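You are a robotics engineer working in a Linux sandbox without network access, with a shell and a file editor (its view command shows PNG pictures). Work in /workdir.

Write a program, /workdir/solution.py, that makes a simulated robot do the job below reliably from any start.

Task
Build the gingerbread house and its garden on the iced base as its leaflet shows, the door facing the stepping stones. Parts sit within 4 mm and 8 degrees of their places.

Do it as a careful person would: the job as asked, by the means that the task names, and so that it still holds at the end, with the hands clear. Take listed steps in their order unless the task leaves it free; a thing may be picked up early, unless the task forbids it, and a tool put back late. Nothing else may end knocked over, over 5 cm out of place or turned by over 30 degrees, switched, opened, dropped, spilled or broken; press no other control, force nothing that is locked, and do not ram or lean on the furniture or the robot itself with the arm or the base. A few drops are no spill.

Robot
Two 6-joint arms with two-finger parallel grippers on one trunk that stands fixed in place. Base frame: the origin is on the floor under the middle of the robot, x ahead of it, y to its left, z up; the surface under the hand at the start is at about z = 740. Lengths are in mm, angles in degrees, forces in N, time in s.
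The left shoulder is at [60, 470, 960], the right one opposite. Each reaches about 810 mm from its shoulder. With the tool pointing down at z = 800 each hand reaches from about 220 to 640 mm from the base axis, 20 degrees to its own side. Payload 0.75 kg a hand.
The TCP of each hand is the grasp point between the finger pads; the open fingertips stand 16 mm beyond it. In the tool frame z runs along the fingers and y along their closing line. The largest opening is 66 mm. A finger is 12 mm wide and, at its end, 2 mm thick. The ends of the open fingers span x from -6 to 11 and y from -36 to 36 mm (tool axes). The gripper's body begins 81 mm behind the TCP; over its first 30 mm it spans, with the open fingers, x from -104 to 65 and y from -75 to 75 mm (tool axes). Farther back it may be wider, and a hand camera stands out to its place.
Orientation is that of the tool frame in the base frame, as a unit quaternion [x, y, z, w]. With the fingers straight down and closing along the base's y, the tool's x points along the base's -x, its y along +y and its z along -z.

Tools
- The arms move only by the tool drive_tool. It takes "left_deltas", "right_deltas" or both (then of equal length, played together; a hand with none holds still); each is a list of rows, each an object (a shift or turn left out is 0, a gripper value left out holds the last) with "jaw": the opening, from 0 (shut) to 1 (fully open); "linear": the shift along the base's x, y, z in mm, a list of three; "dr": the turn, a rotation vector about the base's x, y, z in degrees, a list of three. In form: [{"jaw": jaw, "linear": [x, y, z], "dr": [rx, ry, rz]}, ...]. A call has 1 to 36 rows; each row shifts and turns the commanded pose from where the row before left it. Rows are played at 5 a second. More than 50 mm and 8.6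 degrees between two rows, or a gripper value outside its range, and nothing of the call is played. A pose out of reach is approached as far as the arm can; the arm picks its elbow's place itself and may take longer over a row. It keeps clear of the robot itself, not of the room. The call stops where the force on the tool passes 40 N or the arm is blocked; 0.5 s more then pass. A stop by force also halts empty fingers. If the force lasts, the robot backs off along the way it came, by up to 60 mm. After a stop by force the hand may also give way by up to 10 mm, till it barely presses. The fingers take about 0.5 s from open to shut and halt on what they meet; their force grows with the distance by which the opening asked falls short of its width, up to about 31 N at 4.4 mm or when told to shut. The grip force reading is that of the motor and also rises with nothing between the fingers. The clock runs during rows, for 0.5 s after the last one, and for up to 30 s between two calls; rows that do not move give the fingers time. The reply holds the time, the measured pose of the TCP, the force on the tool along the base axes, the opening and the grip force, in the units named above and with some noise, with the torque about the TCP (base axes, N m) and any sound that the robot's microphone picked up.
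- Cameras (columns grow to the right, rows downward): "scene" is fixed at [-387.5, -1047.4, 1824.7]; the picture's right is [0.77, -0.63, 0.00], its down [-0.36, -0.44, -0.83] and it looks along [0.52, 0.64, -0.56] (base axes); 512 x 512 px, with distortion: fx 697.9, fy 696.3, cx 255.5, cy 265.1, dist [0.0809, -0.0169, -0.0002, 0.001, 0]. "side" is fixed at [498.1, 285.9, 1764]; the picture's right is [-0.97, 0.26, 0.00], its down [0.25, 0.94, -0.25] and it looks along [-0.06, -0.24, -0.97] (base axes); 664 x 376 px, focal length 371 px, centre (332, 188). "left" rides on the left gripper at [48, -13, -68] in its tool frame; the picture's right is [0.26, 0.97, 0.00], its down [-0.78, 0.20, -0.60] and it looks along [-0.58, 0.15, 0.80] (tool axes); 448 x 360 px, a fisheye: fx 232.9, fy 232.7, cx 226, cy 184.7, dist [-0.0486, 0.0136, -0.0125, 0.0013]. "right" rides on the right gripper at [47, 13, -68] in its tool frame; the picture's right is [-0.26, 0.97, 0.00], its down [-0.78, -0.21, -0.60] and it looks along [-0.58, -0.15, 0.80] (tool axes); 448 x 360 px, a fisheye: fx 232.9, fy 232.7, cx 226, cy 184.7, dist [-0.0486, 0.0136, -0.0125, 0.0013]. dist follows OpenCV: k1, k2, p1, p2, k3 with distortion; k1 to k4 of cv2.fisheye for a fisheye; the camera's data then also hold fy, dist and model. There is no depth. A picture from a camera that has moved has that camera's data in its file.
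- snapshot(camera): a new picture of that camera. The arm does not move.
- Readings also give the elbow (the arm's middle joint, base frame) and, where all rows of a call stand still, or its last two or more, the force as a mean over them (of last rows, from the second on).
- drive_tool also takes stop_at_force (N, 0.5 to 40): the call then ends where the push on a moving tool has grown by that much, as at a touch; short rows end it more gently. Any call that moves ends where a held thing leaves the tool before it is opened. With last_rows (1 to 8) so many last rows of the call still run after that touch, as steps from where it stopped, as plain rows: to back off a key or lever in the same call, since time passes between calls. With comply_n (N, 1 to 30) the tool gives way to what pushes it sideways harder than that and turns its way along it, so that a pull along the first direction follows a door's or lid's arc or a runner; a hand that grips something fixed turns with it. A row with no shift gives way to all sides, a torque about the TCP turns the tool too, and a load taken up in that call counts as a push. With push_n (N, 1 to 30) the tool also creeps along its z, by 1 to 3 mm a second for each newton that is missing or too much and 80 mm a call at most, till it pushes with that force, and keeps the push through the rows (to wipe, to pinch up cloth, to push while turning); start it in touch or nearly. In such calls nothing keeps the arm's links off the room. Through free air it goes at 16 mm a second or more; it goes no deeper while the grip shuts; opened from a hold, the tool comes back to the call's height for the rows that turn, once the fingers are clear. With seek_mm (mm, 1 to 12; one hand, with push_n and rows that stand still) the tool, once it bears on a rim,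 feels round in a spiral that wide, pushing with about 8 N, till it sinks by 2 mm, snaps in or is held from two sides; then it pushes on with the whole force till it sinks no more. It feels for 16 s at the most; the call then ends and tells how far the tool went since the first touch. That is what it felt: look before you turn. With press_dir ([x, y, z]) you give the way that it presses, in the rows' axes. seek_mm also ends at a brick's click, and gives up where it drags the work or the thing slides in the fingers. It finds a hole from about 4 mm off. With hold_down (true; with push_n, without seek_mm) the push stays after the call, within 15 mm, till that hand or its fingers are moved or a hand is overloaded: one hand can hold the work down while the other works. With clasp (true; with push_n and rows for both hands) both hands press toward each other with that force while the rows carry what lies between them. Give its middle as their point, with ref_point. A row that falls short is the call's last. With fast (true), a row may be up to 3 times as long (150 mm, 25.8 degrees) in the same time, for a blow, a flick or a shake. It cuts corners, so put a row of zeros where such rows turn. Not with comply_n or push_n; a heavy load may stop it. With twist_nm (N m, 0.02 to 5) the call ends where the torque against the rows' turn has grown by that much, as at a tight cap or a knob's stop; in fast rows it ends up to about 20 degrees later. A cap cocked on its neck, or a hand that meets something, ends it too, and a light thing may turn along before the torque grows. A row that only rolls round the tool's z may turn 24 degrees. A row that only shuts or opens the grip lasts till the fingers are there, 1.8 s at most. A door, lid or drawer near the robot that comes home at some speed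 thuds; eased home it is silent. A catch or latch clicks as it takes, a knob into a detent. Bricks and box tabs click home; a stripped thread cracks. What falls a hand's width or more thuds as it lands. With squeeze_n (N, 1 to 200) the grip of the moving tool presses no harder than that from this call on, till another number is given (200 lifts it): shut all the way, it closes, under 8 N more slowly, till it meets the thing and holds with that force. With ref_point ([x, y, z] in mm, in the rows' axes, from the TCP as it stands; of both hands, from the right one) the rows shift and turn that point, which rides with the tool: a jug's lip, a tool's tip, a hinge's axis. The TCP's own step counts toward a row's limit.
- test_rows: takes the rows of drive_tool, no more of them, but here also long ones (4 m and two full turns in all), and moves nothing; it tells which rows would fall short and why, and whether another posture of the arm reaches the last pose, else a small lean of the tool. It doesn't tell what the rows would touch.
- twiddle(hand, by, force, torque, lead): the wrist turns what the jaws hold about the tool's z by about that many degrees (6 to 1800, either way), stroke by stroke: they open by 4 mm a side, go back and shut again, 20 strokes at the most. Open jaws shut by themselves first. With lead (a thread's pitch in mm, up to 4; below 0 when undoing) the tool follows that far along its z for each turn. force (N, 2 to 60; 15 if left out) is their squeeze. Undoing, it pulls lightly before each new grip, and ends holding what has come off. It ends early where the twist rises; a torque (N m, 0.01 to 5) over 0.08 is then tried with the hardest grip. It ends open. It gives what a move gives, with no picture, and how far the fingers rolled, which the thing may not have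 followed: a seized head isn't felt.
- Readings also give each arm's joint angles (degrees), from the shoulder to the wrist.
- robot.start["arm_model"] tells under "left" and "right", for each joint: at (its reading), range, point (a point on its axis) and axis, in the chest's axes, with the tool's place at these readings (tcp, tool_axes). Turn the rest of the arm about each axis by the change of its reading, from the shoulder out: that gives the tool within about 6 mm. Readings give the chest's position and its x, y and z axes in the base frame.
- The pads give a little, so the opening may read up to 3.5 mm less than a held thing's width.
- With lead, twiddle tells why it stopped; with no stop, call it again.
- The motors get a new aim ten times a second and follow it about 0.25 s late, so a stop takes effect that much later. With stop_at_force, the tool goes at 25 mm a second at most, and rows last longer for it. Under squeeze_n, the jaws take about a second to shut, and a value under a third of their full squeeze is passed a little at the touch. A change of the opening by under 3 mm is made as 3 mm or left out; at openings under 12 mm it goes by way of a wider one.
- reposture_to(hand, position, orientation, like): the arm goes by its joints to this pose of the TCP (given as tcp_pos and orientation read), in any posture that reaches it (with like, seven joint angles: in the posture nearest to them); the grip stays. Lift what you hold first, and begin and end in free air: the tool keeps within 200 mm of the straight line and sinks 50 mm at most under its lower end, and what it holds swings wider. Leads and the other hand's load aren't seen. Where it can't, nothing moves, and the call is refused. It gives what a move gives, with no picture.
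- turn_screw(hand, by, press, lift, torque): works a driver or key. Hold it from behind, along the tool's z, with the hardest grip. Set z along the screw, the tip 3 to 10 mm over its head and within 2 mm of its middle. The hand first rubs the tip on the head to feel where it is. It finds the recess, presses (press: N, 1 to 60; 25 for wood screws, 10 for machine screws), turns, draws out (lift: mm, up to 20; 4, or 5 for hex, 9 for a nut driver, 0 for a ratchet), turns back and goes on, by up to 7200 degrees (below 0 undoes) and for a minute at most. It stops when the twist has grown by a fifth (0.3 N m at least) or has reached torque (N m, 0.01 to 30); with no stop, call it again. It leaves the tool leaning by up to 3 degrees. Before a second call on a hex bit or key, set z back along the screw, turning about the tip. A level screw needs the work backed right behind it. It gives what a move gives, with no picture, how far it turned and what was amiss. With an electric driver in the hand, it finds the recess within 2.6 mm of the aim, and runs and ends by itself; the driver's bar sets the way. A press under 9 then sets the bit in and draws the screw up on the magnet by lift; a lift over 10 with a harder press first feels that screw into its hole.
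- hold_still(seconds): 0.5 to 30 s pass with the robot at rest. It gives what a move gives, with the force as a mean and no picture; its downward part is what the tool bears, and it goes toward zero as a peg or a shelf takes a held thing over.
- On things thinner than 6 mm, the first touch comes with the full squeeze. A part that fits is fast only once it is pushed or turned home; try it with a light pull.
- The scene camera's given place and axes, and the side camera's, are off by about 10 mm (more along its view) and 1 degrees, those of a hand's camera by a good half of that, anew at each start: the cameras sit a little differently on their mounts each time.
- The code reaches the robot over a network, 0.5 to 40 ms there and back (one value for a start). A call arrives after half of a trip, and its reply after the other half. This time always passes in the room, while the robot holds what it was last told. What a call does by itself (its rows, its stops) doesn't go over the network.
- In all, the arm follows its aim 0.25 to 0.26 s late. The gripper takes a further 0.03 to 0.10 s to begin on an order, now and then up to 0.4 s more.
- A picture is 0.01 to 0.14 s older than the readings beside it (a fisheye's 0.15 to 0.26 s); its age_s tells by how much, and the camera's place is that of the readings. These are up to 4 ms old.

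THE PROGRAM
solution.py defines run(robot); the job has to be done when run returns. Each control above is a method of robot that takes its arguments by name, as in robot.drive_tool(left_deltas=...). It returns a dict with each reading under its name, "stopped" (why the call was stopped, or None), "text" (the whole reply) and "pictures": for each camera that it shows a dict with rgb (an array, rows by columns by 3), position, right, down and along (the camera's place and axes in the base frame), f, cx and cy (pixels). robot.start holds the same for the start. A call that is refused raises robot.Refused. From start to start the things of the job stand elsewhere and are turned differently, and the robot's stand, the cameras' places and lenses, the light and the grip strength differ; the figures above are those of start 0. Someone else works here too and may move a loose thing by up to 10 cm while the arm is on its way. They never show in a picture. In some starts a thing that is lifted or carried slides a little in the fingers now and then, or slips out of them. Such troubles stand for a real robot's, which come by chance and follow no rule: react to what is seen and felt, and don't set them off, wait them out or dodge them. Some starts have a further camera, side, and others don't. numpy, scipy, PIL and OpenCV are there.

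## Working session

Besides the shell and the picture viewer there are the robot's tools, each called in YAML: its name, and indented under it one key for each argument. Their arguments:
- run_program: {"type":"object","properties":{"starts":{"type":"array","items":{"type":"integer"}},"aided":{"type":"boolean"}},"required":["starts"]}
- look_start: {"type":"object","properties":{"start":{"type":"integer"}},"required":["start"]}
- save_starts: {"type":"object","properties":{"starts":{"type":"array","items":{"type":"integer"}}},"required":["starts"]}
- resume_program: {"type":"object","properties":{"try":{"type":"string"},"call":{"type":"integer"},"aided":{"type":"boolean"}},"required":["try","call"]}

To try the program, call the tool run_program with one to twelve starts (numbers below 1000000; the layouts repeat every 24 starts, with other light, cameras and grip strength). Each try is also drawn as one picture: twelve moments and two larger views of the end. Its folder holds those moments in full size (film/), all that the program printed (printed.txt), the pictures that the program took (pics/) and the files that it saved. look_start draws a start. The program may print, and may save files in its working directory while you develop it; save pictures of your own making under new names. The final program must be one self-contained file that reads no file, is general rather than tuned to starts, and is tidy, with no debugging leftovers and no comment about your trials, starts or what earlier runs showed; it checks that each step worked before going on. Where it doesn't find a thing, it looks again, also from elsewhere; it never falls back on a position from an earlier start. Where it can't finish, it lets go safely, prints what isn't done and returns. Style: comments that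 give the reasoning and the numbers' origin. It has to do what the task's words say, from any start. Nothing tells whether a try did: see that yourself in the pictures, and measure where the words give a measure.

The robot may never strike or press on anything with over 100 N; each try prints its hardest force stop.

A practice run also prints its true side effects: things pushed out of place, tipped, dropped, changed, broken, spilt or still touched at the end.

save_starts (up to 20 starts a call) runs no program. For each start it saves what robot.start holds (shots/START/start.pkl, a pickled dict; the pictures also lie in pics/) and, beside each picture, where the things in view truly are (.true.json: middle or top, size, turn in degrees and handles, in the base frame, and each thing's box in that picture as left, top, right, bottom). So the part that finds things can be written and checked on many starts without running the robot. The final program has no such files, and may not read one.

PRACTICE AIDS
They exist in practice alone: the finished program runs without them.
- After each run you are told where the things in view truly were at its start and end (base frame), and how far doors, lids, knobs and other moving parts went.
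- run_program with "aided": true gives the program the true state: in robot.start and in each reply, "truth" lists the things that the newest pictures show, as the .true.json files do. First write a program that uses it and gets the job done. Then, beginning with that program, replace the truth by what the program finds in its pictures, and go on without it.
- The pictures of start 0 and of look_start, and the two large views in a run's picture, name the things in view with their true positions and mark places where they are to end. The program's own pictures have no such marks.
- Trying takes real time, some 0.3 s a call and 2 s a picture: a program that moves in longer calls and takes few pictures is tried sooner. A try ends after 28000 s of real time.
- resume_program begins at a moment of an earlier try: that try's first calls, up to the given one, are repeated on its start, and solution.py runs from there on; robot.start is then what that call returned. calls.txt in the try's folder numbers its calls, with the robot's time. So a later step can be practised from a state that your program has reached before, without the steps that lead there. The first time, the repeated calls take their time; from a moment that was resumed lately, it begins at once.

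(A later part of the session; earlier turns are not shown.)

```bash
cd /workdir; cat src/e_vision.py
```

```text
# ---------------------------------------------------------------------------------------------
# Pictures
# ---------------------------------------------------------------------------------------------

# A colour is a list of limits (a, b, l, c): each asks that a ln(R/G) + b ln(G/B) + l ln(G/level)
# + c be positive, and is met in full at 0.5. `level` is the green of the table in that picture.
COLOURS = {
    'white': [(0, -1.3, 1.3, 0.2)],
    'sugar': [(-3, -3, 1, 1.0)],
    'wood': [(-3, -3, 0.6, 1.7), (0, 6, 0, -0.6), (5, 0, 0, 0.3), (0, 0, 1.5, 1.5)],
    'ginger': [(9, -5, 0, -1.1), (7, 0, 0, -1.8), (-2, 2, 0, 1.0)],
    'green': [(-4, 1, 0, -0.7)],
    'cocoa': [(10, -7, -0.5, -0.9), (0, -4, -1.5, 1.8), (6, 0, 0, -0.5)],
    'orange': [(4, 2.5, 1.2, -2.9), (-2, 3, 0, 0.3)],
    'red': [(3, -3, 0, -0.75)],
    'cream': [(-5, -2, 0.3, 1.25), (0, 10, 0, -0.35), (8, 0, 0, 0.8), (0, 0, 2, 1.6)],
}
COLOURS.update(paper=COLOURS['sugar'], glaze=COLOURS['orange'], gloss=COLOURS['cocoa'])
# Small pale or glossy things take on the tint of what is near: grey by the fingers, tan by the
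# table. Any change of colour counts as their edge.
FICKLE = ('cream', 'paper', 'glaze', 'gloss')


class View:
    """One picture of a hand camera, with the camera's pose (x right, y down, z along)."""
    FIELD = 57.0   # degrees off the axis at which the fisheye's round picture ends

    def __init__(self, picture, pose, hands):
        self.rgb, self.pose, self.hands = np.float32(picture['rgb']), pose, hands
        self.focal = np.array([picture['f'], picture['fy']])
        self.middle = np.array([picture['cx'], picture['cy']])
        self.lens = [*picture['dist'][3::-1], 1.0]
        self.balance = np.ones(3, np.float32)
        self.maps = {}
        self.heeded = None   # else 0 for the pixels that are to be left out, 1 for the others

    @property
    def eye(self):
        return self.pose[:3, 3]

    def project(self, points):
        local = (points - self.eye) @ self.pose[:3, :3]
        sideways = norm(local[..., :2]) + 1e-9
        angle = np.minimum(np.arctan2(sideways, local[..., 2]), 1.3)
        scale = angle * np.polyval(self.lens, angle ** 2) / sideways
        return local[..., :2] * scale[..., None] * self.focal + self.middle

    def frames(self, points):
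        """Which points fall within the picture, a few pixels from its border."""
        pixels = self.project(points)
        return ((angle_between(points - self.eye, self.pose[:3, 2]) < self.FIELD)
                & (pixels > 4).all(-1) & (pixels < np.array(self.rgb.shape[1::-1]) - 5).all(-1))

    def shows(self, points, things=()):
        return self.frames(points) & in_sight(self.eye, points, self.hands, things)

    def for_kind(self, kind, things):
        """This view as it serves to find a kind among things: for a fence, without their slots."""
        if kind != 'fence':
            return self
        view, heeded = copy.copy(self), np.ones(self.rgb.shape[:2], np.float32)
        for thing in things:
            for rim in DARK.get(thing.kind, ()):
                cv2.fillPoly(heeded, [np.int32(np.round(self.project(apply(thing.pose, rim))))], 0)
        view.heeded = cv2.erode(heeded, np.ones((3, 3)))
        return view

    def heeds(self, pixels):
        return 1.0 if self.heeded is None or not len(pixels) else sample(self.heeded, pixels)

    def tints(self):
        """ln(R/G), ln(G/B) and ln(G/level) for each pixel; the 6 keeps dark grain quiet."""
        logs = np.log(cv2.GaussianBlur(self.rgb, (0, 0), 0.6) * self.balance + 6)
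        red, green, blue = np.moveaxis(logs, -1, 0)
        wooden = (green - blue > 0.25) & (red - green > 0.15) & (red - green < 0.5)
        level = np.percentile(green[wooden], 60) if wooden.mean() > 0.01 else np.log(110)
        return np.dstack([red - green, green - blue, green - level])

    def likeness(self, colour):
        """How much each pixel looks like that colour, from 0 to 1."""
        if 'tints' not in self.maps:
            self.maps['tints'] = self.tints()
        if colour not in self.maps:
            limits = np.float32(COLOURS[colour])
            worst = (self.maps['tints'] @ limits[:, :3].T + limits[:, 3]).min(-1)
            self.maps[colour] = np.clip(worst + 0.5, 0, 1)
        return self.maps[colour]

    def slope(self, colour, blur):
        """The gradient of the blurred likeness, scaled to 1 across a clean edge.

        For a FICKLE colour any change counts: this gives its gradient's xx, 2 xy and yy.
        """
        image = np.log(self.rgb + 20) if colour in FICKLE else self.likeness(colour)
        channels = np.atleast_3d(image).shape[2]
        heeded = 1.0 if self.heeded is None else cv2.merge([self.heeded] * channels)
        smooth = cv2.GaussianBlur(image * heeded, (0, 0), blur)
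        if self.heeded is not None:
            smooth /= cv2.GaussianBlur(heeded, (0, 0), blur) + 1e-3
        x, y = (heeded * cv2.Sobel(smooth, -1, k, 1 - k, ksize=1, scale=1.25 * np.hypot(blur, 1))
                for k in (1, 0))
        if colour not in FICKLE:
            return cv2.merge([x, y])
        products = cv2.merge([(x * x).sum(-1), 2 * (x * y).sum(-1), (y * y).sum(-1)])
        size = np.sqrt(products[..., :1] + products[..., 2:]) + 1e-6
        return products / size / (size + 0.4)


def in_sight(eye, points, balls, things):
    """Which points the eye sees past the balls (the arms) and the things."""
    reach = norm(eye - points)
    way = (eye - points) / reach[:, None]
    centres = balls[:, :3] - eye
    depth = np.clip(-way @ centres.T, 0, reach[:, None])
    miss = (centres ** 2).sum(1) + depth * (depth + 2 * way @ centres.T)
    free = (miss > (balls[:, 3] + 1) ** 2).all(1)
    steps = np.r_[span(1.5, 30, 1.5), span(34, 150, 4)]   # finer than the thinnest plate
    for thing in things:
        nearest, size = np.clip(((thing.centre - points) * way).sum(1), 0, reach), norm(thing.size)
        rays = np.flatnonzero(free & (norm(points + nearest[:, None] * way - thing.centre) < size))
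        if len(rays):
            gone = np.minimum(np.maximum(nearest[rays, None] - size, 0) + steps, reach[rays, None])
            marched = points[rays, None] + way[rays, None] * gone[..., None]
            free[rays] = (thing.distance(marched, 0.5) > -0.3).all(1)
    return free


def sample(image, pixels):
    pixels = np.float32(pixels)
    return cv2.remap(image, pixels[..., 0], pixels[..., 1], cv2.INTER_LINEAR,
                     borderMode=cv2.BORDER_REPLICATE)


def showing(edges, eye):
    """The edge samples that face an eye: their points, the ways out across them, their courses."""
    points, first, second, bevel = np.split(edges, (3, 6, 9), axis=1)
    sight = unit(eye - points)
    a, b = (first * sight).sum(1, keepdims=True), (second * sight).sum(1, keepdims=True)
    out = unit(np.sign(a) * (a * second - b * first))
    keep = np.where(bevel == PAINTED, a > 0.3, a * b < 0)[:, 0]
    cut = np.minimum(*((normal * out).sum(1, keepdims=True) for normal in (first, second)))
    points = points - np.maximum(bevel, 0) * cut * out
    return points[keep], out[keep], unit(np.cross(out, sight))[keep]


class Trace:
    """Where one colour's edges of a thing should lie in one view, and how they move with it."""

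    def __init__(self, view, colour, edges, thing, pivot, others):
        self.view, self.colour = view, colour
        points, out, course = showing(edges, apply(inverse(thing.pose), view.eye))
        points = apply(thing.pose, points)
        out, course = out @ thing.pose[:3, :3].T, course @ thing.pose[:3, :3].T
        seen = view.shows(points + 0.8 * out, [thing, *others])
        if len(points):
            seen &= np.ravel(view.heeds(view.project(points)[None])) > 0.5
        points, out, course = points[seen], out[seen], course[seen]
        self.points, self.pixels = points, view.project(points)
        self.course = unit(view.project(points + 0.1 * course) - self.pixels)
        self.out = self.course[:, ::-1] * [1, -1]
        self.out *= np.sign(((view.project(points + 0.1 * out) - self.pixels) * self.out).sum(1)
                            )[:, None]
        axes = pivot[:3, :3].T[:, None]
        levers = np.radians(np.cross(axes, points - pivot[:3, 3]))
        moves = np.concatenate([axes + 0 * points, levers])
        self.motion = (view.project(points + 0.1 * moves) - self.pixels) / 0.1   # (6, n, 2)

    def agreement(self, steps, slope):
        """For each small step of the thing, the colour's summed fall across the edges."""
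        pixels = self.pixels + np.tensordot(steps, self.motion, 1)
        x, y = np.float32(self.out.T)
        weights = np.c_[x * x, x * y, y * y] if self.colour in FICKLE else -np.c_[x, y]
        return (sample(slope, pixels) * weights).sum((1, 2))

    def offsets(self, reach):
        """Pixels outward to the likeliest edge on each sample's normal, and how sure each is."""
        ticks = span(-reach - 2, reach + 2, 0.5)
        line = self.pixels[:, None] + ticks[:, None] * self.out[:, None]
        rgb = sum(sample(self.view.rgb, line + k * self.course[:, None]) for k in (-1, 0, 1)) / 3
        like = sample(self.view.likeness(self.colour), line)
        contrast = norm(rgb[:, 3:] - rgb[:, :-3])   # over 1.5 px, about the lens's blur
        contrast = (contrast[:, 1:] + contrast[:, :-1])[:, 2:-2] / 2
        inner, outer = like[:, :-8] / 2 + like[:, 1:-7] / 2, like[:, 8:] / 2 + like[:, 7:-1] / 2
        # The colour should end here; a mere change of shade within it counts for less.
        fitting = np.clip(0.25 * inner + 1.5 * (inner - outer), 0.6 * (self.colour in FICKLE), 1)
        fitting *= self.view.heeds(line[:, 4:-4])
        best = np.clip((np.sqrt(contrast) * fitting).argmax(1), 1, contrast.shape[1] - 2)
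        rows = np.arange(len(best))
        for _ in range(2):   # the colours choose the edge, the contrast's peak places it
            best = np.clip(best - 1 + np.argmax([contrast[rows, best + k] for k in (-1, 0, 1)], 0),
                           1, contrast.shape[1] - 2)
        before, peak, after = (contrast[rows, best + k] for k in (-1, 0, 1))
        fraction = 0.5 * (before - after) / np.minimum(before - 2 * peak + after, -1e-6)
        sure = fitting[rows, best] * np.clip(peak / 20 - 0.25, 0, 1) * (np.abs(fraction) <= 0.5)
        return ticks[4:-4][best] + 0.5 * np.clip(fraction, -0.5, 0.5), sure


class Fit:
    """A thing's pose, fitted to pictures from a guess.

    `spread` tells how far off the guess may be, as six deviations along and about the axes of
    `pivot`. The result has `pose`, `count` (edge samples in sight), `share` (of them that lie
    on a fitting edge), `match` (how well that bears the pose out) and `information` (what the
    pictures tell of the six values).
    """

    def __init__(self, kind, guess, views, spread, others=(), pivot=None, edges=None):
        self.thing, self.guess, self.views, self.others = Thing(kind, guess), guess, views, others
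        self.pivot, self.edges = guess if pivot is None else pivot, edges or EDGES[kind]
        self.spread, self.step = np.array(spread, float), np.zeros(6)
        self.information = np.zeros((6, 6))
        self.sights = [view.for_kind(kind, others) for view in views]
        self.search()
        for reach in (3.0, 2.0, 1.5):
            self.refine(reach)
        self.thing.pose = self.pose

    @property
    def pose(self):
        return self.pivot @ nudge(self.step) @ inverse(self.pivot) @ self.guess

    @property
    def evidence(self):
        """A third of the samples find some edge by chance; what counts is how many more do."""
        return (self.match - 0.35) * self.count

    def traces(self):
        self.thing.pose = self.pose
        pivot = self.pivot @ shift(*self.step[:3])
        traces = [Trace(view, colour, edges, self.thing, pivot, self.others)
                  for view in self.sights for colour, edges in self.edges.items()]
        return [trace for trace in traces if len(trace.pixels)]

    def search(self):
        """Try many steps, then ever closer ones around the best, on ever sharper pictures."""
        random = np.random.default_rng(0)
        for blur, shares in ((3.0, (1.0, 0.45, 0.25)), (1.2, (0.2, 0.1, 0.05))):
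            traces, best = self.traces(), np.zeros((1, 6))
            count = sum(len(trace.pixels) for trace in traces)
            if not count:
                return
            slopes = [trace.view.slope(trace.colour, blur) for trace in traces]
            for share in shares:
                size = 1200 if share == 1 else 300
                steps = np.vstack([best, best[random.integers(len(best), size=size)]
                                   + random.normal(size=(size, 6)) * self.spread * share])
                score = sum(t.agreement(steps, slope) for t, slope in zip(traces, slopes)) / count
                score -= 0.003 * (((self.step + steps) / self.spread) ** 2).sum(1)
                best = steps[np.argsort(-score)[:12]]
            self.step = self.step + best[0]

    def refine(self, reach):
        traces = self.traces()
        colours = np.array([trace.colour for trace in traces for _ in trace.pixels])
        self.count, self.share, self.match = len(colours), 0.0, 0.0
        if self.count < 8:
            return
        offsets, sure = np.hstack([trace.offsets(reach) for trace in traces])
        rates = np.hstack([(trace.motion * trace.out).sum(-1) for trace in traces]).T
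        prior, change = np.diag(self.spread ** -2), np.zeros(6)
        for _ in range(6):
            # Errors of neighbouring samples go together, so each counts as if good to 0.6 px.
            weights = sure / (1 + ((offsets - rates @ change) / (0.35 * reach)) ** 2) / 0.6 ** 2
            self.information = rates.T @ (rates * weights[:, None])
            change = np.linalg.solve(self.information + prior,
                                     rates.T @ (weights * offsets) - prior @ self.step)
        self.step = self.step + change
        hits = np.minimum(2 * sure, 1) * (np.abs(offsets - rates @ change) < 1.0)
        self.match = self.share = hits.mean()
        if self.thing.kind == 'lollipop':   # its ball fits any pose: the stick has to show as well
            self.match = min(hits[colours == colour].sum() / max((colours == colour).sum(), 20)
                             for colour in self.edges)


def stick_scores(view, balls, ways, things):
    """How well a view shows a stick that runs from each ball that way: as a pale band with an edge
    on either side, which stops at the stick's end or where it enters the icing.
    """
    length = np.minimum((balls[:, 2:] - TABLE - BASE_TOP) / np.maximum(-ways[:, 2:], 0.01), BALL)
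    ticks = np.hstack([14 + (length - 16) * np.linspace(0, 1, 19), length + span(3, 9, 2)])
    points = balls[:, None] + ticks[..., None] * ways[:, None]
    middle, sideways = view.project(points), unit(np.cross(ways[:, None], points - view.eye))
    out = view.project(points + STICK_RADIUS * sideways) - middle
    logs, product = np.log(cv2.GaussianBlur(view.rgb, (0, 0), 0.6) + 20), 1.0
    for side in (out, -out):
        outer, inner = (sample(logs, middle + side + k * unit(side)) for k in (0.6, -0.6))
        product = product * norm(outer - inner) / (norm(outer - inner) + 0.15)
    pale = np.minimum(2 * sample(view.likeness('paper'), middle), 1)
    band = np.sqrt(product) * pale - 0.12   # that much comes of the grain alone
    abreast = norm(np.cross(ways, unit(balls - view.eye)))[:, None]   # else its ball hides it
    seen = view.frames(points) & (ticks * abreast > BALL_RADIUS + 1)
    seen &= in_sight(view.eye, points[0], np.zeros((0, 4)), things)   # the first is the likeliest
    return (band * seen) @ np.r_[np.ones(19), np.full(4, -1.5)] / 19


def find_stick(views, pose, things):
    """A lollipop's pose from a guess that is good for its ball, and how well each view shows it."""
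    random, first = np.random.default_rng(0), -pose[:3, 2]
    ways = unit(first + random.normal(size=(6000, 3)) * np.geomspace(0.05, 2, 6000)[:, None])
    shifts = np.zeros_like(ways)
    for spread in (0.05, 0.025, 0.012, 0.006, 0):
        balls = pose[:3, 3] + shifts
        scores = np.array([stick_scores(view, balls, ways, things) for view in views])
        doubt = 0.006 / len(views) * np.minimum(angle_between(ways, first), 40)
        best = np.argsort(doubt + 0.01 * norm(shifts) ** 2 - scores.sum(0))[:16]
        # The best stay, and others are drawn near them: turned about the ball or about the end.
        picks, changes = np.r_[best, random.choice(best, 500)], random.normal(size=(2, 516, 3))
        about_ball, about_end = changes * spread * (np.arange(516) >= 16)[:, None]
        shifts = shifts[picks] + 15 * about_end
        ways = unit(ways[picks] + about_ball - 0.37 * about_end)
    swing = unit(np.cross(first, ways[0])) * angle_between(first, ways[0])
    return moved(pose, np.r_[shifts[0], swing]), scores[:, best[0]]


def mosaic(views, colours, ground, others=()):
    """The likeness to each colour at a level grid of points, from the views that show it best."""
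    coarse = ground[::4, ::4]
    total, maps = 1e-12, np.zeros((len(colours), *ground.shape[:2]), np.float32)
    for view in views:
        # Near and steep views show the most, and smear upright things the least.
        weight = ((view.eye[2] - coarse[..., 2]) * 250 / norm(coarse - view.eye) ** 2) ** 8
        weight *= view.shows(coarse.reshape(-1, 3), others).reshape(weight.shape)
        weight, pixels = (cv2.warpAffine(np.float32(a), np.eye(2, 3) * 4, ground.shape[1::-1],
                                         borderMode=cv2.BORDER_REPLICATE)
                          for a in (weight, view.project(coarse)))
        total = total + weight
        maps += weight * [sample(view.likeness(colour), pixels) for colour in colours]
    return maps / total


def sweep(kind, rest, views, others=(), count=3, allowed=None):
    """Likely poses, best first, for a thing that lies as in pose `rest`, anywhere on the table.

    The views are laid onto the level of its edges and matched with those edges at every yaw.
    `allowed` tells for a grid of points where the thing's middle may be.
    """
    thing = Thing(kind, rest)
    size, rest = norm(thing.size), moved(rest, thing.centre * [-1, -1, 0])
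    cell = 3.0 if size > 90 else 2.0 if size > 60 else 1.6
    marks, is_round = {}, SOLIDS[kind][0].thick is None and abs(rest[2, 2]) > 0.99
    for colour, edges in EDGES[kind].items():
        if is_round:   # of its rims only the widest stands out from above
            edges = edges[norm(edges[:, :2]) > 0.8 * thing.size[0]]
        points, out, _ = showing(edges, apply(inverse(rest), rest[:3, 3] + [30, 20, 3000]))
        if len(points):
            marks[colour] = apply(rest, points), out @ rest[:3, :3].T
    level = np.median(np.vstack([points for points, _ in marks.values()])[:, 2])
    ground = np.stack(np.broadcast_arrays(span(150, 850, cell), span(-560, 540, cell)[:, None],
                                          level), -1)
    maps = [cv2.GaussianBlur(image, (0, 0), 0.8) for image in mosaic(views, marks, ground, others)]
    half = int(size / cell) + 6
    best, best_yaw = np.zeros(ground.shape[:2], np.float32), np.zeros(ground.shape[:2])
    for yaw in [0] if is_round else np.linspace(0, 360, int(2.6 * size / cell), endpoint=False):
        score = 0.0
        for image, (points, out) in zip(maps, marks.values()):
            stencil = np.zeros((2 * half + 1,) * 2, np.float32)
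            for cells, weight in ((-1, 1.0), (1, -0.5), (3, -0.5)):
                spots = np.int32(np.round(apply(turn(2, yaw), points / cell + cells * out))) + half
                np.add.at(stencil, (spots[:, 1], spots[:, 0]), weight / len(spots) / len(marks))
            score = score + cv2.filter2D(image, -1, stencil)
        best_yaw[score > best], best = yaw, np.maximum(best, score)
    if allowed:
        best *= allowed(ground)
    poses = []
    while len(poses) < count and best.max() > 0.04:
        row, column = np.unravel_index(best.argmax(), best.shape)
        poses.append(flat(*ground[row, column, :2], best_yaw[row, column], 0) @ rest)
        cv2.circle(best, (int(column), int(row)), int(min(size / 2, 30) / cell) + 2, 0, -1)
    return poses


def agreements(kind, poses, views, blur):
    """For poses that are turned much alike: how many edge samples the views bear out."""
    scores, middle = np.zeros(len(poses)), poses[len(poses) // 2]
    for view in views:
        for colour in set(EDGES[kind]) - set(FICKLE):
            points, out, _ = showing(EDGES[kind][colour], apply(inverse(middle), view.eye))
            spots = apply(poses, points)
            seen = view.frames(spots)
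            if seen.any():
                pixels = view.project(spots)
                out = unit(view.project(apply(poses, points + 0.1 * out)) - pixels)
                scores -= (seen * (sample(view.slope(colour, blur), pixels) * out).sum(-1)).sum(1)
    return scores
```

```bash
cd /workdir; cat src/g_bench.py
```

```text
# ---------------------------------------------------------------------------------------------
# The bench: what stands where, and how the arms get about without touching it
# ---------------------------------------------------------------------------------------------

def ball_gaps(a, b):
    """The least gap between each cloud of balls in a and the one cloud b."""
    p, q = a[..., :3], b[:, :3]
    squares = (p ** 2).sum(-1, keepdims=True) + (q ** 2).sum(-1) - 2 * p @ q.T
    return (np.sqrt(np.maximum(squares, 0)) - a[..., 3:] - b[:, 3]).min((-1, -2))


def gap_to(balls, things):
    """The least gap between each cloud of balls and these things, as far as it is under 30 mm."""
    points, gaps = balls[..., :3], np.full(balls.shape[:-2], 30.0)
    low, high = points.reshape(-1, 3).min(0) - 70, points.reshape(-1, 3).max(0) + 70
    for thing in things:
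        if norm(thing.centre - np.clip(thing.centre, low, high)) < norm(thing.size):
            gaps = np.minimum(gaps, (thing.distance(points) - balls[..., 3]).min(-1))
    return gaps


def off_platform(balls):
    """The least gap between each cloud of balls and the platform on which the robot stands."""
    return (np.maximum(balls[..., 0] - 170, balls[..., 2] - 835) - balls[..., 3]).min(-1)


def from_side(way, weight=0.06):
    """A wish for Bench.post: to be seen from that direction."""
    return lambda ways, _: weight * angle_between(ways, way)


def across(pose, rise=0.7 * Z, weight=0.12):
    """A wish for Bench.post: to see a plate, or what a hand holds, from either of its faces."""
    sides = unit(np.outer([1, -1], pose[:3, 1]) + rise)
    return lambda ways, _: weight * angle_between(ways[:, None], sides).min(1)


class Bench:
    ROOMY = 22.0   # the gap kept on free moves: the arm strays up to 10 mm from its path
    ALOOF = 34.0   # the gap kept from the other arm: nearer, the robot cuts moves short

    def __init__(self, robot):
        self.robot = robot
        self.arms = [Arm(robot, name) for name in ('left', 'right')]
        self.things = []
        self.base = self.rack = None
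        # Till the table is surveyed: keep over the tallest part, and short of a leaning leaflet.
        self.floor, self.far_end = TABLE + 115, 650.0
        self.left_end, self.right_end = np.inf, -np.inf   # of the room for the kit
        self.idle = self.setbacks = 0   # the steps, and the mishaps, since a part last went in
        self.random = np.random.default_rng(0)
        self.balance = {arm: np.ones(3, np.float32) for arm in self.arms}

    def other(self, arm):
        return self.arms[arm is self.arms[0]]

    def whim(self, shape=None):
        """A chance cost that grows while nothing gets done, so that no plan fails over and over."""
        return (1.5 * self.setbacks + 0.5 * max(self.idle - 5, 0)) * self.random.random(shape)

    def standing(self, *but):
        """The things that are in no hand."""
        loads = [arm.load for arm in self.arms]
        return [thing for thing in self.things if thing not in but and thing not in loads]

    def clearance(self, balls, things):
        """The least gap between each cloud of balls and the room with these things in it."""
        x, y, z = np.moveaxis(balls[..., :3], -1, 0)
        gaps = np.minimum(z - self.floor, np.hypot(x - 20, y) - 60)   # the robot's post
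        shoulders = np.stack([x - 60, np.abs(y) - 470, np.maximum(z - 980, 0)], -1)
        gaps = np.minimum(gaps, norm(shoulders) - 100)                # and its shoulders
        gaps = np.minimum(gaps, 0.9 * (self.far_end - x) + 0.42 * (z - TABLE))
        # To the left of the rack stands someone else's work, up to 80 mm high.
        beside = np.maximum(self.left_end - y, 310 - x)
        gaps = np.minimum(gaps, np.maximum(beside, z - TABLE - 80))
        return np.min([(gaps - balls[..., 3]).min(-1), off_platform(balls), gap_to(balls, things)],
                      axis=0)

    def room_for(self, arm, q, gap=None, mind_other=True):
        """The gap that an arm would have in each posture, from the room and the other arm."""
        balls = arm.balls(q, gap)
        gaps = self.clearance(balls, self.standing())
        if not mind_other:
            return gaps
        between = ball_gaps(balls, self.other(arm).reserved())
        return np.minimum(gaps, between * self.ROOMY / self.ALOOF)

    def detours(self, arm, goal, tight):
        """Lists of postures through which a way may lead, the plainest first.

        A tight end is best left, or come to, from above or along the fingers.
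        """
        def off(pose, up, back):
            return [arm.solve(arm.lifted(pose @ shift(z=-back), up))] if up or back else []

        def length(ends):
            return sum(sum(end) or 300 * (gap < self.ROOMY - 3) for end, gap in zip(ends, tight))

        ends = [(0, 0), (50, 0), (0, 50), (110, 0), (50, 70)]
        for first, last in sorted(itertools.product(ends, ends), key=length):
            yield off(arm.pose, *first) + off(goal, *last)
        random = np.random.default_rng(0)
        for spread in np.linspace(0, 1, 24):
            first, last = (off(pose, random.uniform(10, 90), random.uniform(0, 70))[0]
                           for pose in (arm.pose, goal))
            middle = (first + last) / 2 + random.normal(size=6) * 25 * spread
            middle[:3] += (arm.solve(arm.home) - middle)[:3] * random.uniform(0.3, 1)
            yield [first, np.clip(middle, JOINT_LOW, JOINT_HIGH), last]

    def way(self, arm, goal, gap, roomy):
        """Joint postures, one a row, that lead to the goal pose clear of everything, or None.

        Near its ends, where it is slow, a way may be as tight as those ends are.
        """
        start, end = arm.q, arm.solve(goal)
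        width = max(arm.gap, gap or 0)
        tight = self.room_for(arm, np.array([start, end]), width) - 2.5
        for corners in self.detours(arm, goal, tight) if self.room_for(arm, end, gap) > 0 else []:
            corners = np.array([start, *corners, end])
            fine = np.vstack([np.linspace(a, b, int(np.abs(b - a).max() / 2) + 2)[:-1]
                              for a, b in zip(corners[:-1], corners[1:])] + [end])
            poses = arm.forward(fine)
            shifts = norm(np.diff(poses[:, :3, 3], axis=0))
            turns = np.degrees(norm(np.diff(poses[:, :3, :3], axis=0).reshape(-1, 9)) / np.sqrt(2))
            gone = np.r_[0, np.cumsum(np.maximum(shifts, 2 * turns))]
            leeway = 0.25 * np.maximum(np.array([gone, gone[-1] - gone]) - 45, 0)
            needed = np.minimum(roomy, (tight[:, None] + leeway).min(0))
            if all((self.room_for(arm, fine[k::5], width) >= needed[k::5]).all()
                   for k in (0, 2, 4) if k < len(fine)):
                pace = np.interp(needed[1:], (6, self.ROOMY), (0.3, 1))
                rows = np.max([shifts / 44, turns / 7.6, np.abs(np.diff(fine, axis=0)).max(1) / 10],
                              axis=0)
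                rows = np.r_[0, np.cumsum(rows / pace + 1e-6)]
                at = eased(rows[-1]) * rows[-1]
                return np.transpose([np.interp(at, rows, joint) for joint in fine.T])
        return None

    def travel(self, arm, goal, gap=None, shoo=True, must=True):
        """A free move. The other arm goes home first if it is in the way and may be shooed."""
        other = self.other(arm)
        crowded = shoo and ball_gaps(arm.balls(arm.solve(goal), gap), other.balls()) < self.ALOOF
        path = None if crowded else self.way(arm, goal, gap, self.ROOMY)
        if path is None and shoo:
            with contextlib.suppress(Trouble):
                self.send_home(other)
            path = self.way(arm, goal, gap, self.ROOMY)
        if path is None and must:
            path = self.way(arm, goal, gap, self.ROOMY / 2)
        if path is None and must and goal is not arm.home:
            self.send_home(arm)
            path = self.way(arm, goal, gap, self.ROOMY / 2)
        if path is not None:
            arm.trim *= 0.6   # what was learnt at one spot holds only in part at the next
            arm.anchor()
            arm.follow(path, gap)
        elif must:
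            raise Trouble(f'no free way for the {arm.name} arm')
        return path is not None

    def send_home(self, arm):
        if norm(difference(arm.pose, arm.home)) > 25:
            self.travel(arm, arm.home, shoo=False)

    def snap(self, arm):
        """A picture from where the arm stands. The still row first brings fresh readings."""
        arm.play([arm.order])
        picture = self.robot.snapshot(camera=arm.name)['pictures'][arm.name]
        hands = np.vstack([arm.balls(loaded=False)[:2 * len(FINGER)],
                           self.other(arm).balls(loaded=False)])
        view = View(picture, arm.pose @ arm.mount, hands)
        view.balance = self.balance[arm]
        return view

    def look(self, *args, **options):
        return self.snap(self.post(*args, **options))

    def post(self, spots, arms=None, distances=(170, 220, 280), wish=from_side(Z), but=(),
             shoo=True):
        """Send an empty hand to the best place from which its camera sees these points.

        `wish` adds a cost, in seconds of travel, for each way to the eye and its posture.
        """
        spots = np.reshape(spots, (-1, 3))
        distance, slope, bearing, roll = grid(distances, (5, 20, 35, 50, 65, 80), span(0, 330, 30),
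                                              span(0, 330, 30))
        # The fingers fill the picture's lower half, so the middle goes 16 degrees above its axis.
        cameras = (shift(*spots.mean(0)) @ turn(2, bearing) @ turn(1, slope) @ shift(z=distance)
                   @ turn(0, 180) @ turn(2, roll) @ turn(0, -16))
        offers = []
        for arm in arms or [arm for arm in self.arms if not arm.load]:
            poses = cameras @ inverse(arm.mount)
            index = np.flatnonzero(arm.slack(poses) > 5)
            q = arm.solve(poses[index])
            costs = np.abs(q - arm.q).max(1) / 45 + (distance[index] - distances[0]) / 25
            costs += wish(unit(cameras[index, :3, 3] - spots.mean(0)), q) + self.whim(len(q))
            offers += [(cost, i, self.arms.index(arm), poses[i], False)
                       for cost, i in zip(costs, index)]
        # Each offer is weighed roughly, then with what hides the points, then tried.
        heapq.heapify(offers)
        things, sight, tries = [t for t in self.things if t not in but], {}, 0
        while offers and tries < 10:
            cost, i, side, pose, weighed = heapq.heappop(offers)
            arm = self.arms[side]
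            q, blockers = arm.solve(pose), self.other(arm).balls(loaded=False)
            if not weighed:
                eye = side, i // 12   # twelve rolls share one place
                if eye not in sight:
                    sight[eye] = in_sight(cameras[i, :3, 3], spots, blockers, things).mean()
                if sight[eye] > 0.15 and self.room_for(arm, q, OPEN, not shoo) > self.ROOMY:
                    crowded = ball_gaps(arm.balls(q, OPEN), blockers) < self.ALOOF
                    cost += 14 * (1 - sight[eye]) + 3 * crowded
                    heapq.heappush(offers, (cost, i, side, pose, True))
                continue
            with contextlib.suppress(Trouble):
                if self.travel(arm, pose, OPEN, shoo, must=tries > 3):
                    return arm
            tries += 1
        raise Trouble('no place to look from')
```

```bash
cd /workdir; cat src/m_build.py; cat tmp/ed.py; cat tmp/r17.py; cat tmp/nt.sh; cat tmp/sp.py
```

```text
# ---------------------------------------------------------------------------------------------
# The job
# ---------------------------------------------------------------------------------------------

def hung(kind, seat):
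    """The poses of a plate that has one end of its foot in the slot and the other on its rim."""
    if kind not in FOOT:
        return []
    ends, tilt = np.array([-1, 1]), np.degrees(np.arcsin(SLOT_DEPTH / 2 / FOOT[kind]))
    return seat @ shift(ends * (FOOT[kind] - 2)) @ turn(1, ends * tilt) @ shift(-ends * FOOT[kind])


def sits(thing, seat, within=3.2):
    """Whether a part is as near its place as the task asks, 4 mm and 8 degrees.

    What is to take another part must stand more upright than that. A lollipop leans as far as its
    hole lets it, so it is its height that tells; the candy stick's height is set by its groove.
    """
    pose = at_rest(thing.kind, seat)
    weights = {'lollipop': [0.5, 0.5, 1], 'candy stick': [1, 1, 0.5]}.get(thing.kind, 1)
    off = (thing.centre - apply(pose, thing.middle)) * weights
    angle = misfit(thing, pose)[1]
    return norm(off) < within and angle < (4 if thing.kind in ('wall', 'footed tree') else 8)


def on_ridge(thing, seat):
    """Whether this is the candy stick, and it lies anywhere along the groove between the roofs."""
    local = inverse(at_rest(thing.kind, seat)) @ thing.pose
    return thing.kind in FALL and norm(local[:2, 3]) < 5 and abs(local[2, 2]) > 0.98


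class Builder(Handler):
    def __init__(self, robot):
        super().__init__(robot)
        self.rack_place = None   # where the rack stood at first
        self.arranged = False    # base and rack stand within reach
        self.doubtful = False    # something may have moved unseen
        # Odd pictures can also leave a fit or a plan with nothing to work on.
        self.mishaps = (Trouble, robot.Refused, ValueError, LookupError, cv2.error)

    def go_home(self):
        for arm in sorted(self.arms, key=lambda arm: -abs(arm.pose[1, 3])):
            with contextlib.suppress(Trouble):
                self.send_home(arm)

    def prepare(self):
        self.go_home()
        self.calibrate(4)
        self.survey()
        self.rack_place, self.doubtful = Thing('rack', self.rack.pose), bool(self.missing)

    def write_off(self):
        self.missing += [thing.kind for thing in self.things if thing.lost]
        self.things = [thing for thing in self.things if not thing.lost]

    def take_stock(self):
        """After a mishap: look the table over, follow the holders, and find what is lost."""
        self.write_off()
        self.go_home()
        self.floor = TABLE + 125
        try:
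            views = self.overview()
            for holder in [thing for thing in self.things if thing.kind in HOLDERS]:
                self.follow(holder, views)
        finally:
            self.floor = TABLE
        self.review()
        self.write_off()
        if set(self.missing) & set(PLATES):
            with contextlib.suppress(Trouble):
                views += self.rack_views(self.rack.pose)
        self.find_missing(views)
        for kind, seat in self.todo():   # a part may have slipped right into its place
            if not any(kind in BEARS.get(other, ()) for other, _ in self.todo()):
                for thing, like in itertools.product(self.loose(kind), seat @ SYMMETRY[kind]):
                    if sits(thing, self.base.pose @ like):
                        thing.seat = like
        self.doubtful = False

    def follow(self, holder, views):
        """If a holder has been moved, find it; what it carries has gone along."""
        fit = self.fit(holder.kind, holder.pose, views, [holder])
        group = [holder, *self.riders(holder)]

        def backing(fit):
            carry = fit.pose[None] @ inverse(holder.pose)
            return sum(agreements(thing.kind, carry @ thing.pose, views, 2)[0] for thing in group)

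        if fit.match < 0.5:
            guesses = sweep(holder.kind, flat(0, 0, 0), views,
                            [thing for thing in self.things if thing not in group],
                            allowed=lambda ground: norm(ground - holder.centre) < 130)
            slips = (-41, 0, 41) if holder is self.rack else (0,)   # one slot looks like the next
            guesses = [guess @ turn(2, 180 * (guess[:3, 0] @ holder.pose[:3, 0] < 0)) @ shift(x)
                       for guess in guesses for x in slips]
            fits = [self.fit(holder.kind, guess, views, group) for guess in guesses]
            fit = max([fit] + [each for each in fits if each.match > 0.5], key=backing)
        if norm(fit.thing.centre - holder.centre) > 4 and fit.match > 0.3:
            self.shift_holder(holder, flat(*fit.pose[:2, 3], yaw_of(fit.pose), holder.pose[2, 3]))
            self.arranged = False

    def inspect(self, thing):
        """A close look at a part, to bring its pose up to date."""
        fit = self.examine(thing, 0.55)
        if fit.match < (0.4 if upright(thing.kind, thing.pose) else 0.47):
            thing.lost = True
            raise Trouble(f'the {thing.kind} is no longer where it was')
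        thing.pose = fit.pose

    def take(self, things, seat_costs=None):
        """Pick up the handiest of these parts; returns the arm that holds it."""
        seat_costs = seat_costs or dict.fromkeys(self.arms, LAYING[things[0].kind])
        plan, doubted = self.plan_pick(things, seat_costs), None
        thing = plan[0] if plan else things[0]
        self.arranged &= bool(plan)
        for _ in range(3):
            self.inspect(thing)
            # Pictures tell height least well; if put too low, a part leaves the fingers no room.
            for _ in range(3):
                plan = self.plan_pick([thing], seat_costs)
                if plan:
                    break
                thing.pose = raised(thing.pose, 1.2)
            if not plan:
                break
            if self.pick(*plan, trust=doubted is not None and misfit(thing, doubted)[0] < 3):
                return plan[1]
            doubted = thing.pose
        self.arranged, thing.cramped = False, thing not in self.riders(self.base)
        raise Trouble(f'no {thing.kind} can be reached')

    def arrange(self):
        """The arms are too short for the kit as it is laid out: draw rack and base nearer."""
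        self.arranged = self.setbacks > 2   # if this keeps failing, make do as things stand
        for holder, costs in ((self.rack, self.rack_costs), (self.base, self.base_costs)):
            for _ in range(8):
                step = self.plan_site(holder, costs(), [self.rack_place] * (holder is self.base))
                if not norm(step):
                    break
                self.haul(holder, step)
        self.arranged = True

    def haul(self, holder, step):
        """Shift a holder by a step; but if a loose part lies in its way, only move that aside."""
        others = [thing for thing in self.neighbours(holder) if thing.kind in RESTS]
        hits = self.in_the_way(holder, step, others)
        if hits:
            lane = swept(holder, 1.15 * step)
            arm = self.take(hits[:1], self.clearing_costs(hits[0], lane))
            self.put_down(arm, self.plan_put_down(arm, lane=lane))
            self.inspect(hits[0])   # it may have rolled back
        else:
            self.drag(holder, step)
            self.find_holder(holder)

    def find_holder(self, holder):
        if holder is self.base:
            self.calibration.base_moved()
            self.calibrate(3)
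        else:
            views = [self.look(apply(holder.pose, [x, 0, 30]), distances=(220, 260, 300))
                     for x in (-60, 60)]
            self.shift_holder(holder, self.fit(holder.kind, holder.pose, views, [holder], 2).pose)

    def verify(self, thing, views):
        """See that a built-in part is at its seat, or else count it as loose again."""
        pose = self.base.pose @ thing.seat
        spots, fits = apply(pose, PART_BALLS[thing.kind][:, :3]), []
        borne = [other for other in self.built() if thing in self.bearers(other.kind, other.seat)]
        # Some room is left for the pictures' error, as long as the part is easily taken out again.
        within = 4.2 if borne else 3.2
        for side in (None, pose[:3, 1], -pose[:3, 1], pose[:3, 0]):
            if side is not None:
                with contextlib.suppress(Trouble):
                    views = views[-1:] + [self.look(spots, wish=from_side(side + Z), but=[thing])]
                    self.sight_base(views[-1:])
            pose = self.base.pose @ thing.seat
            for loose in (0.7, 2.5):
                rivals = [self.fit(thing.kind, guess, views, [thing], loose)
                          for guess in [at_rest(thing.kind, pose), *hung(thing.kind, pose)]]
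                fits.append(max(rivals, key=lambda fit: fit.match + 0.02 * (fit is rivals[0])))
                if fits[-1].match > 0.45 and sits(fits[-1].thing, pose, within):
                    return
        fits.append(self.refit(thing.kind, at_rest(thing.kind, pose), views, [thing]))
        fit = max(fits, key=lambda fit: fit.match)
        # But for a roof, what bears another part is held in place by it, and mostly hidden.
        if fit.count > 25 and (thing.kind == 'roof' or not borne):
            thing.pose, thing.lost = fit.pose, fit.match < 0.45
            for each in [thing, *borne]:
                each.seat = None
            print(f'The {thing.kind} is not at its place.')
            self.doubtful = True

    def review(self):
        """Verify all that is built, the latest first, in pictures from all round."""
        views = []
        for bearing in (45, 135, 225, 315) if self.built() else ():
            with contextlib.suppress(Trouble):
                way = self.base.pose[:3, :3] @ turn(2, bearing)[:3, 0]
                views.append(self.look(self.base.centre + 45 * way + 35 * Z,
                                       distances=(220, 260, 320), wish=from_side(way + Z)))
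        self.sight_base(views)
        for thing in self.built()[::-1]:
            if thing.seat is not None:
                self.verify(thing, views)

    def build_in(self, kind, seat):
        """One step toward getting a part to this seat."""
        arm = next((arm for arm in self.arms if arm.load), None)
        strays = sorted((thing for thing in self.riders(self.base) if thing.seat is None),
                        key=lambda thing: -thing.centre[2])
        if arm and arm.load.kind != kind:
            self.put_away(arm)
            return
        seat_costs = self.seat_costs(kind, seat)
        if arm and arm.faults < 2 and np.isfinite(self.plan_seating(arm, self.base.pose @ seat)[0]
                                                  + unseen(kind, arm.hold)):
            thing, views = arm.load, self.seat(arm, seat)
            if views:
                self.sight_base(views)
                self.verify(thing, views)
        elif arm and not able_arms(seat_costs):
            self.arranged = False
            self.put_away(arm)
        elif arm and (kind in PLATES or kind == 'cap' and arm.hold[2, 2] > 0):   # upside down
            self.hand_over(arm, seat_costs)
        elif arm:
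            self.put_down(arm, self.plan_put_down(arm, seat_costs))
        elif strays and strays[0].kind != kind:
            self.take(strays[:1])
        elif strays and on_ridge(strays[0], self.base.pose @ seat):
            self.slide(strays[0], seat)
            self.verify(strays[0], [])
        elif self.loose(kind):
            self.take(strays[:1] or self.loose(kind), seat_costs)
        else:
            raise Trouble(f'no {kind} can be found')

    def put_rack_back(self):
        for _ in range(3):
            step = (self.rack_place.centre - self.rack.centre) * [1, 1, 0]
            if norm(step) > 20:
                self.haul(self.rack, step)

    def step(self):
        """Do the next thing that needs doing; returns whether all is done."""
        if not self.rack_place:
            self.prepare()
        elif self.doubtful:
            self.take_stock()
        elif not self.todo():
            if self.setbacks < 4:
                self.put_rack_back()
            self.review()
            return not self.todo()
        elif not self.arranged and not any(arm.load for arm in self.arms):
            self.arrange()
        else:
            self.build_in(*self.todo()[0])
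        return False

    def work(self):
        """Go on till all is done, or till many steps in a row have built nothing in."""
        least = len(PARTS)
        while self.idle < 40:
            try:
                if self.step():
                    return
            except self.mishaps as trouble:
                print(f'Looking again: {trouble}.')
                self.doubtful, self.setbacks = True, self.setbacks + 1
            self.idle += 1
            if len(self.todo()) < least:
                least, self.idle, self.setbacks = len(self.todo()), 0, 0

    def wind_up(self):
        """Lay down what is still held, take the hands away, and say what is not done."""
        self.idle = self.setbacks = 0
        for _, arm in itertools.product(range(4), self.arms):
            with contextlib.suppress(*self.mishaps):
                if arm.load:
                    self.setbacks += 1
                    self.put_away(arm)
        with contextlib.suppress(*self.mishaps):
            if self.rack_place:
                self.put_rack_back()
        with contextlib.suppress(*self.mishaps):
            self.go_home()
        if self.todo():
            print('Not built in: ' + ', '.join(kind for kind, _ in self.todo()) + '.')
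        else:
            print('The house and its garden are built.')
        for arm in self.arms:
            if arm.load:
                print(f'The {arm.name} hand found no safe place for the {arm.load.kind}.')
        if self.rack_place and norm(self.rack_place.centre - self.rack.centre) > 50:
            print('The rack is not back at its place.')


def run(robot):
    builder = Builder(robot)
    builder.work()
    builder.wind_up()
def sub(p,a,b,n=1):
    p='/workdir/src/'+p; s=open(p).read(); assert a in s,(p,a); open(p,'w').write(s.replace(a,b) if n==0 else s.replace(a,b,n))
def between(p,a,b,new):
    "replace from the start of a up to the start of b (b=None: to the end)"
    p='/workdir/src/'+p; s=open(p).read(); i=s.index(a); j=len(s) if b is None else s.index(b,i+1); open(p,'w').write(s[:i]+new+s[j:])
from p1 import *
for run,i,k in (('042_start179',309,179),('042_start175',299,175)):
    V,b=st(run,i,k); kind,seat=b.todo()[0]; G=GRASPS[kind]; sc=b.seat_costs(kind,seat); rim=G.widths>8
    print(k,kind,(b.base.pose@seat)[:3,3].round(),np.unique(G.widths.round()),rim.sum(),len(rim))
    for a in b.arms:
        ok=np.isfinite(sc[a]); print('  ',a.name,'faces',(ok&~rim).sum(),sc[a][~rim].min().round(1),'rim',(ok&rim).sum(),sc[a][rim].min().round(1))
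        for t in b.loose(kind):
            o=b.offers(a,kind,t.pose,t).min(1); print('      pick',t.centre.round(),o[~rim].min().round(1),o[rim].min().round(1),'direct',(o+sc[a])[~rim].min().round(1),(o+sc[a])[rim].min().round(1))
        for r in np.argsort(sc[a])[:4]:
            T=b.base.pose@seat@SYMMETRY[kind]@G.tools[r]; e=b.effort(a,T,G.widths[r],None); T=T[e.argmin()]
            print('      ',sc[a][r].round(1),G.widths[r].round(),'g',G.costs[r].round(1),'slack',a.slack(T).round(),'plat',S.off_platform(S.carried(a.forward(a.solve(T)-a.zero),S.hand_balls(36))).round(),S.off_platform(S.carried(a.forward(a.solve(T)-a.zero),S.hand_balls(12))).round(),T[:3,2].round(2))
#!/bin/bash
# nt.sh RUN_startK from to : condensed note
grep -v '\]     aim' /workdir/runs/$1/note.txt | awk -v a=${2:-0} -v b=${3:-9999} '{l=$0; sub(/^\[ */,"",l); split(l,f,/[ \]]+/); if(f[3]>=a&&f[3]<=b) print}' | sed -E 's/^\[ *[0-9]+ +([0-9]+) +([0-9]+)\]/\1 v\2/; s/ +/ /g; s/\[ /[/g; s/ \]/]/g; s/\.( |\])/\1/g' | cut -c1-${W:-170}
"sp.py RUN x,y,z zoom i j k...: crops about a point, with the believed things drawn in (zoom<0: bare)"
from q3 import *
import sys
run=sys.argv[1]; P=np.array(eval(sys.argv[2]),float); z=float(sys.argv[3]); ims=[]
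for i in map(int,sys.argv[4:]):
    v=part(run,i,i+1)[0]; im=overlay(v,abs(z),kinds=['x'] if z<0 else None)
    ims.append(label(crop(v,im,P,abs(z),200),'%d %s'%(i,v.d['arm'])))
sheet(ims,min(len(ims),4 if len(ims)>6 or len(ims)==4 else 3))
```

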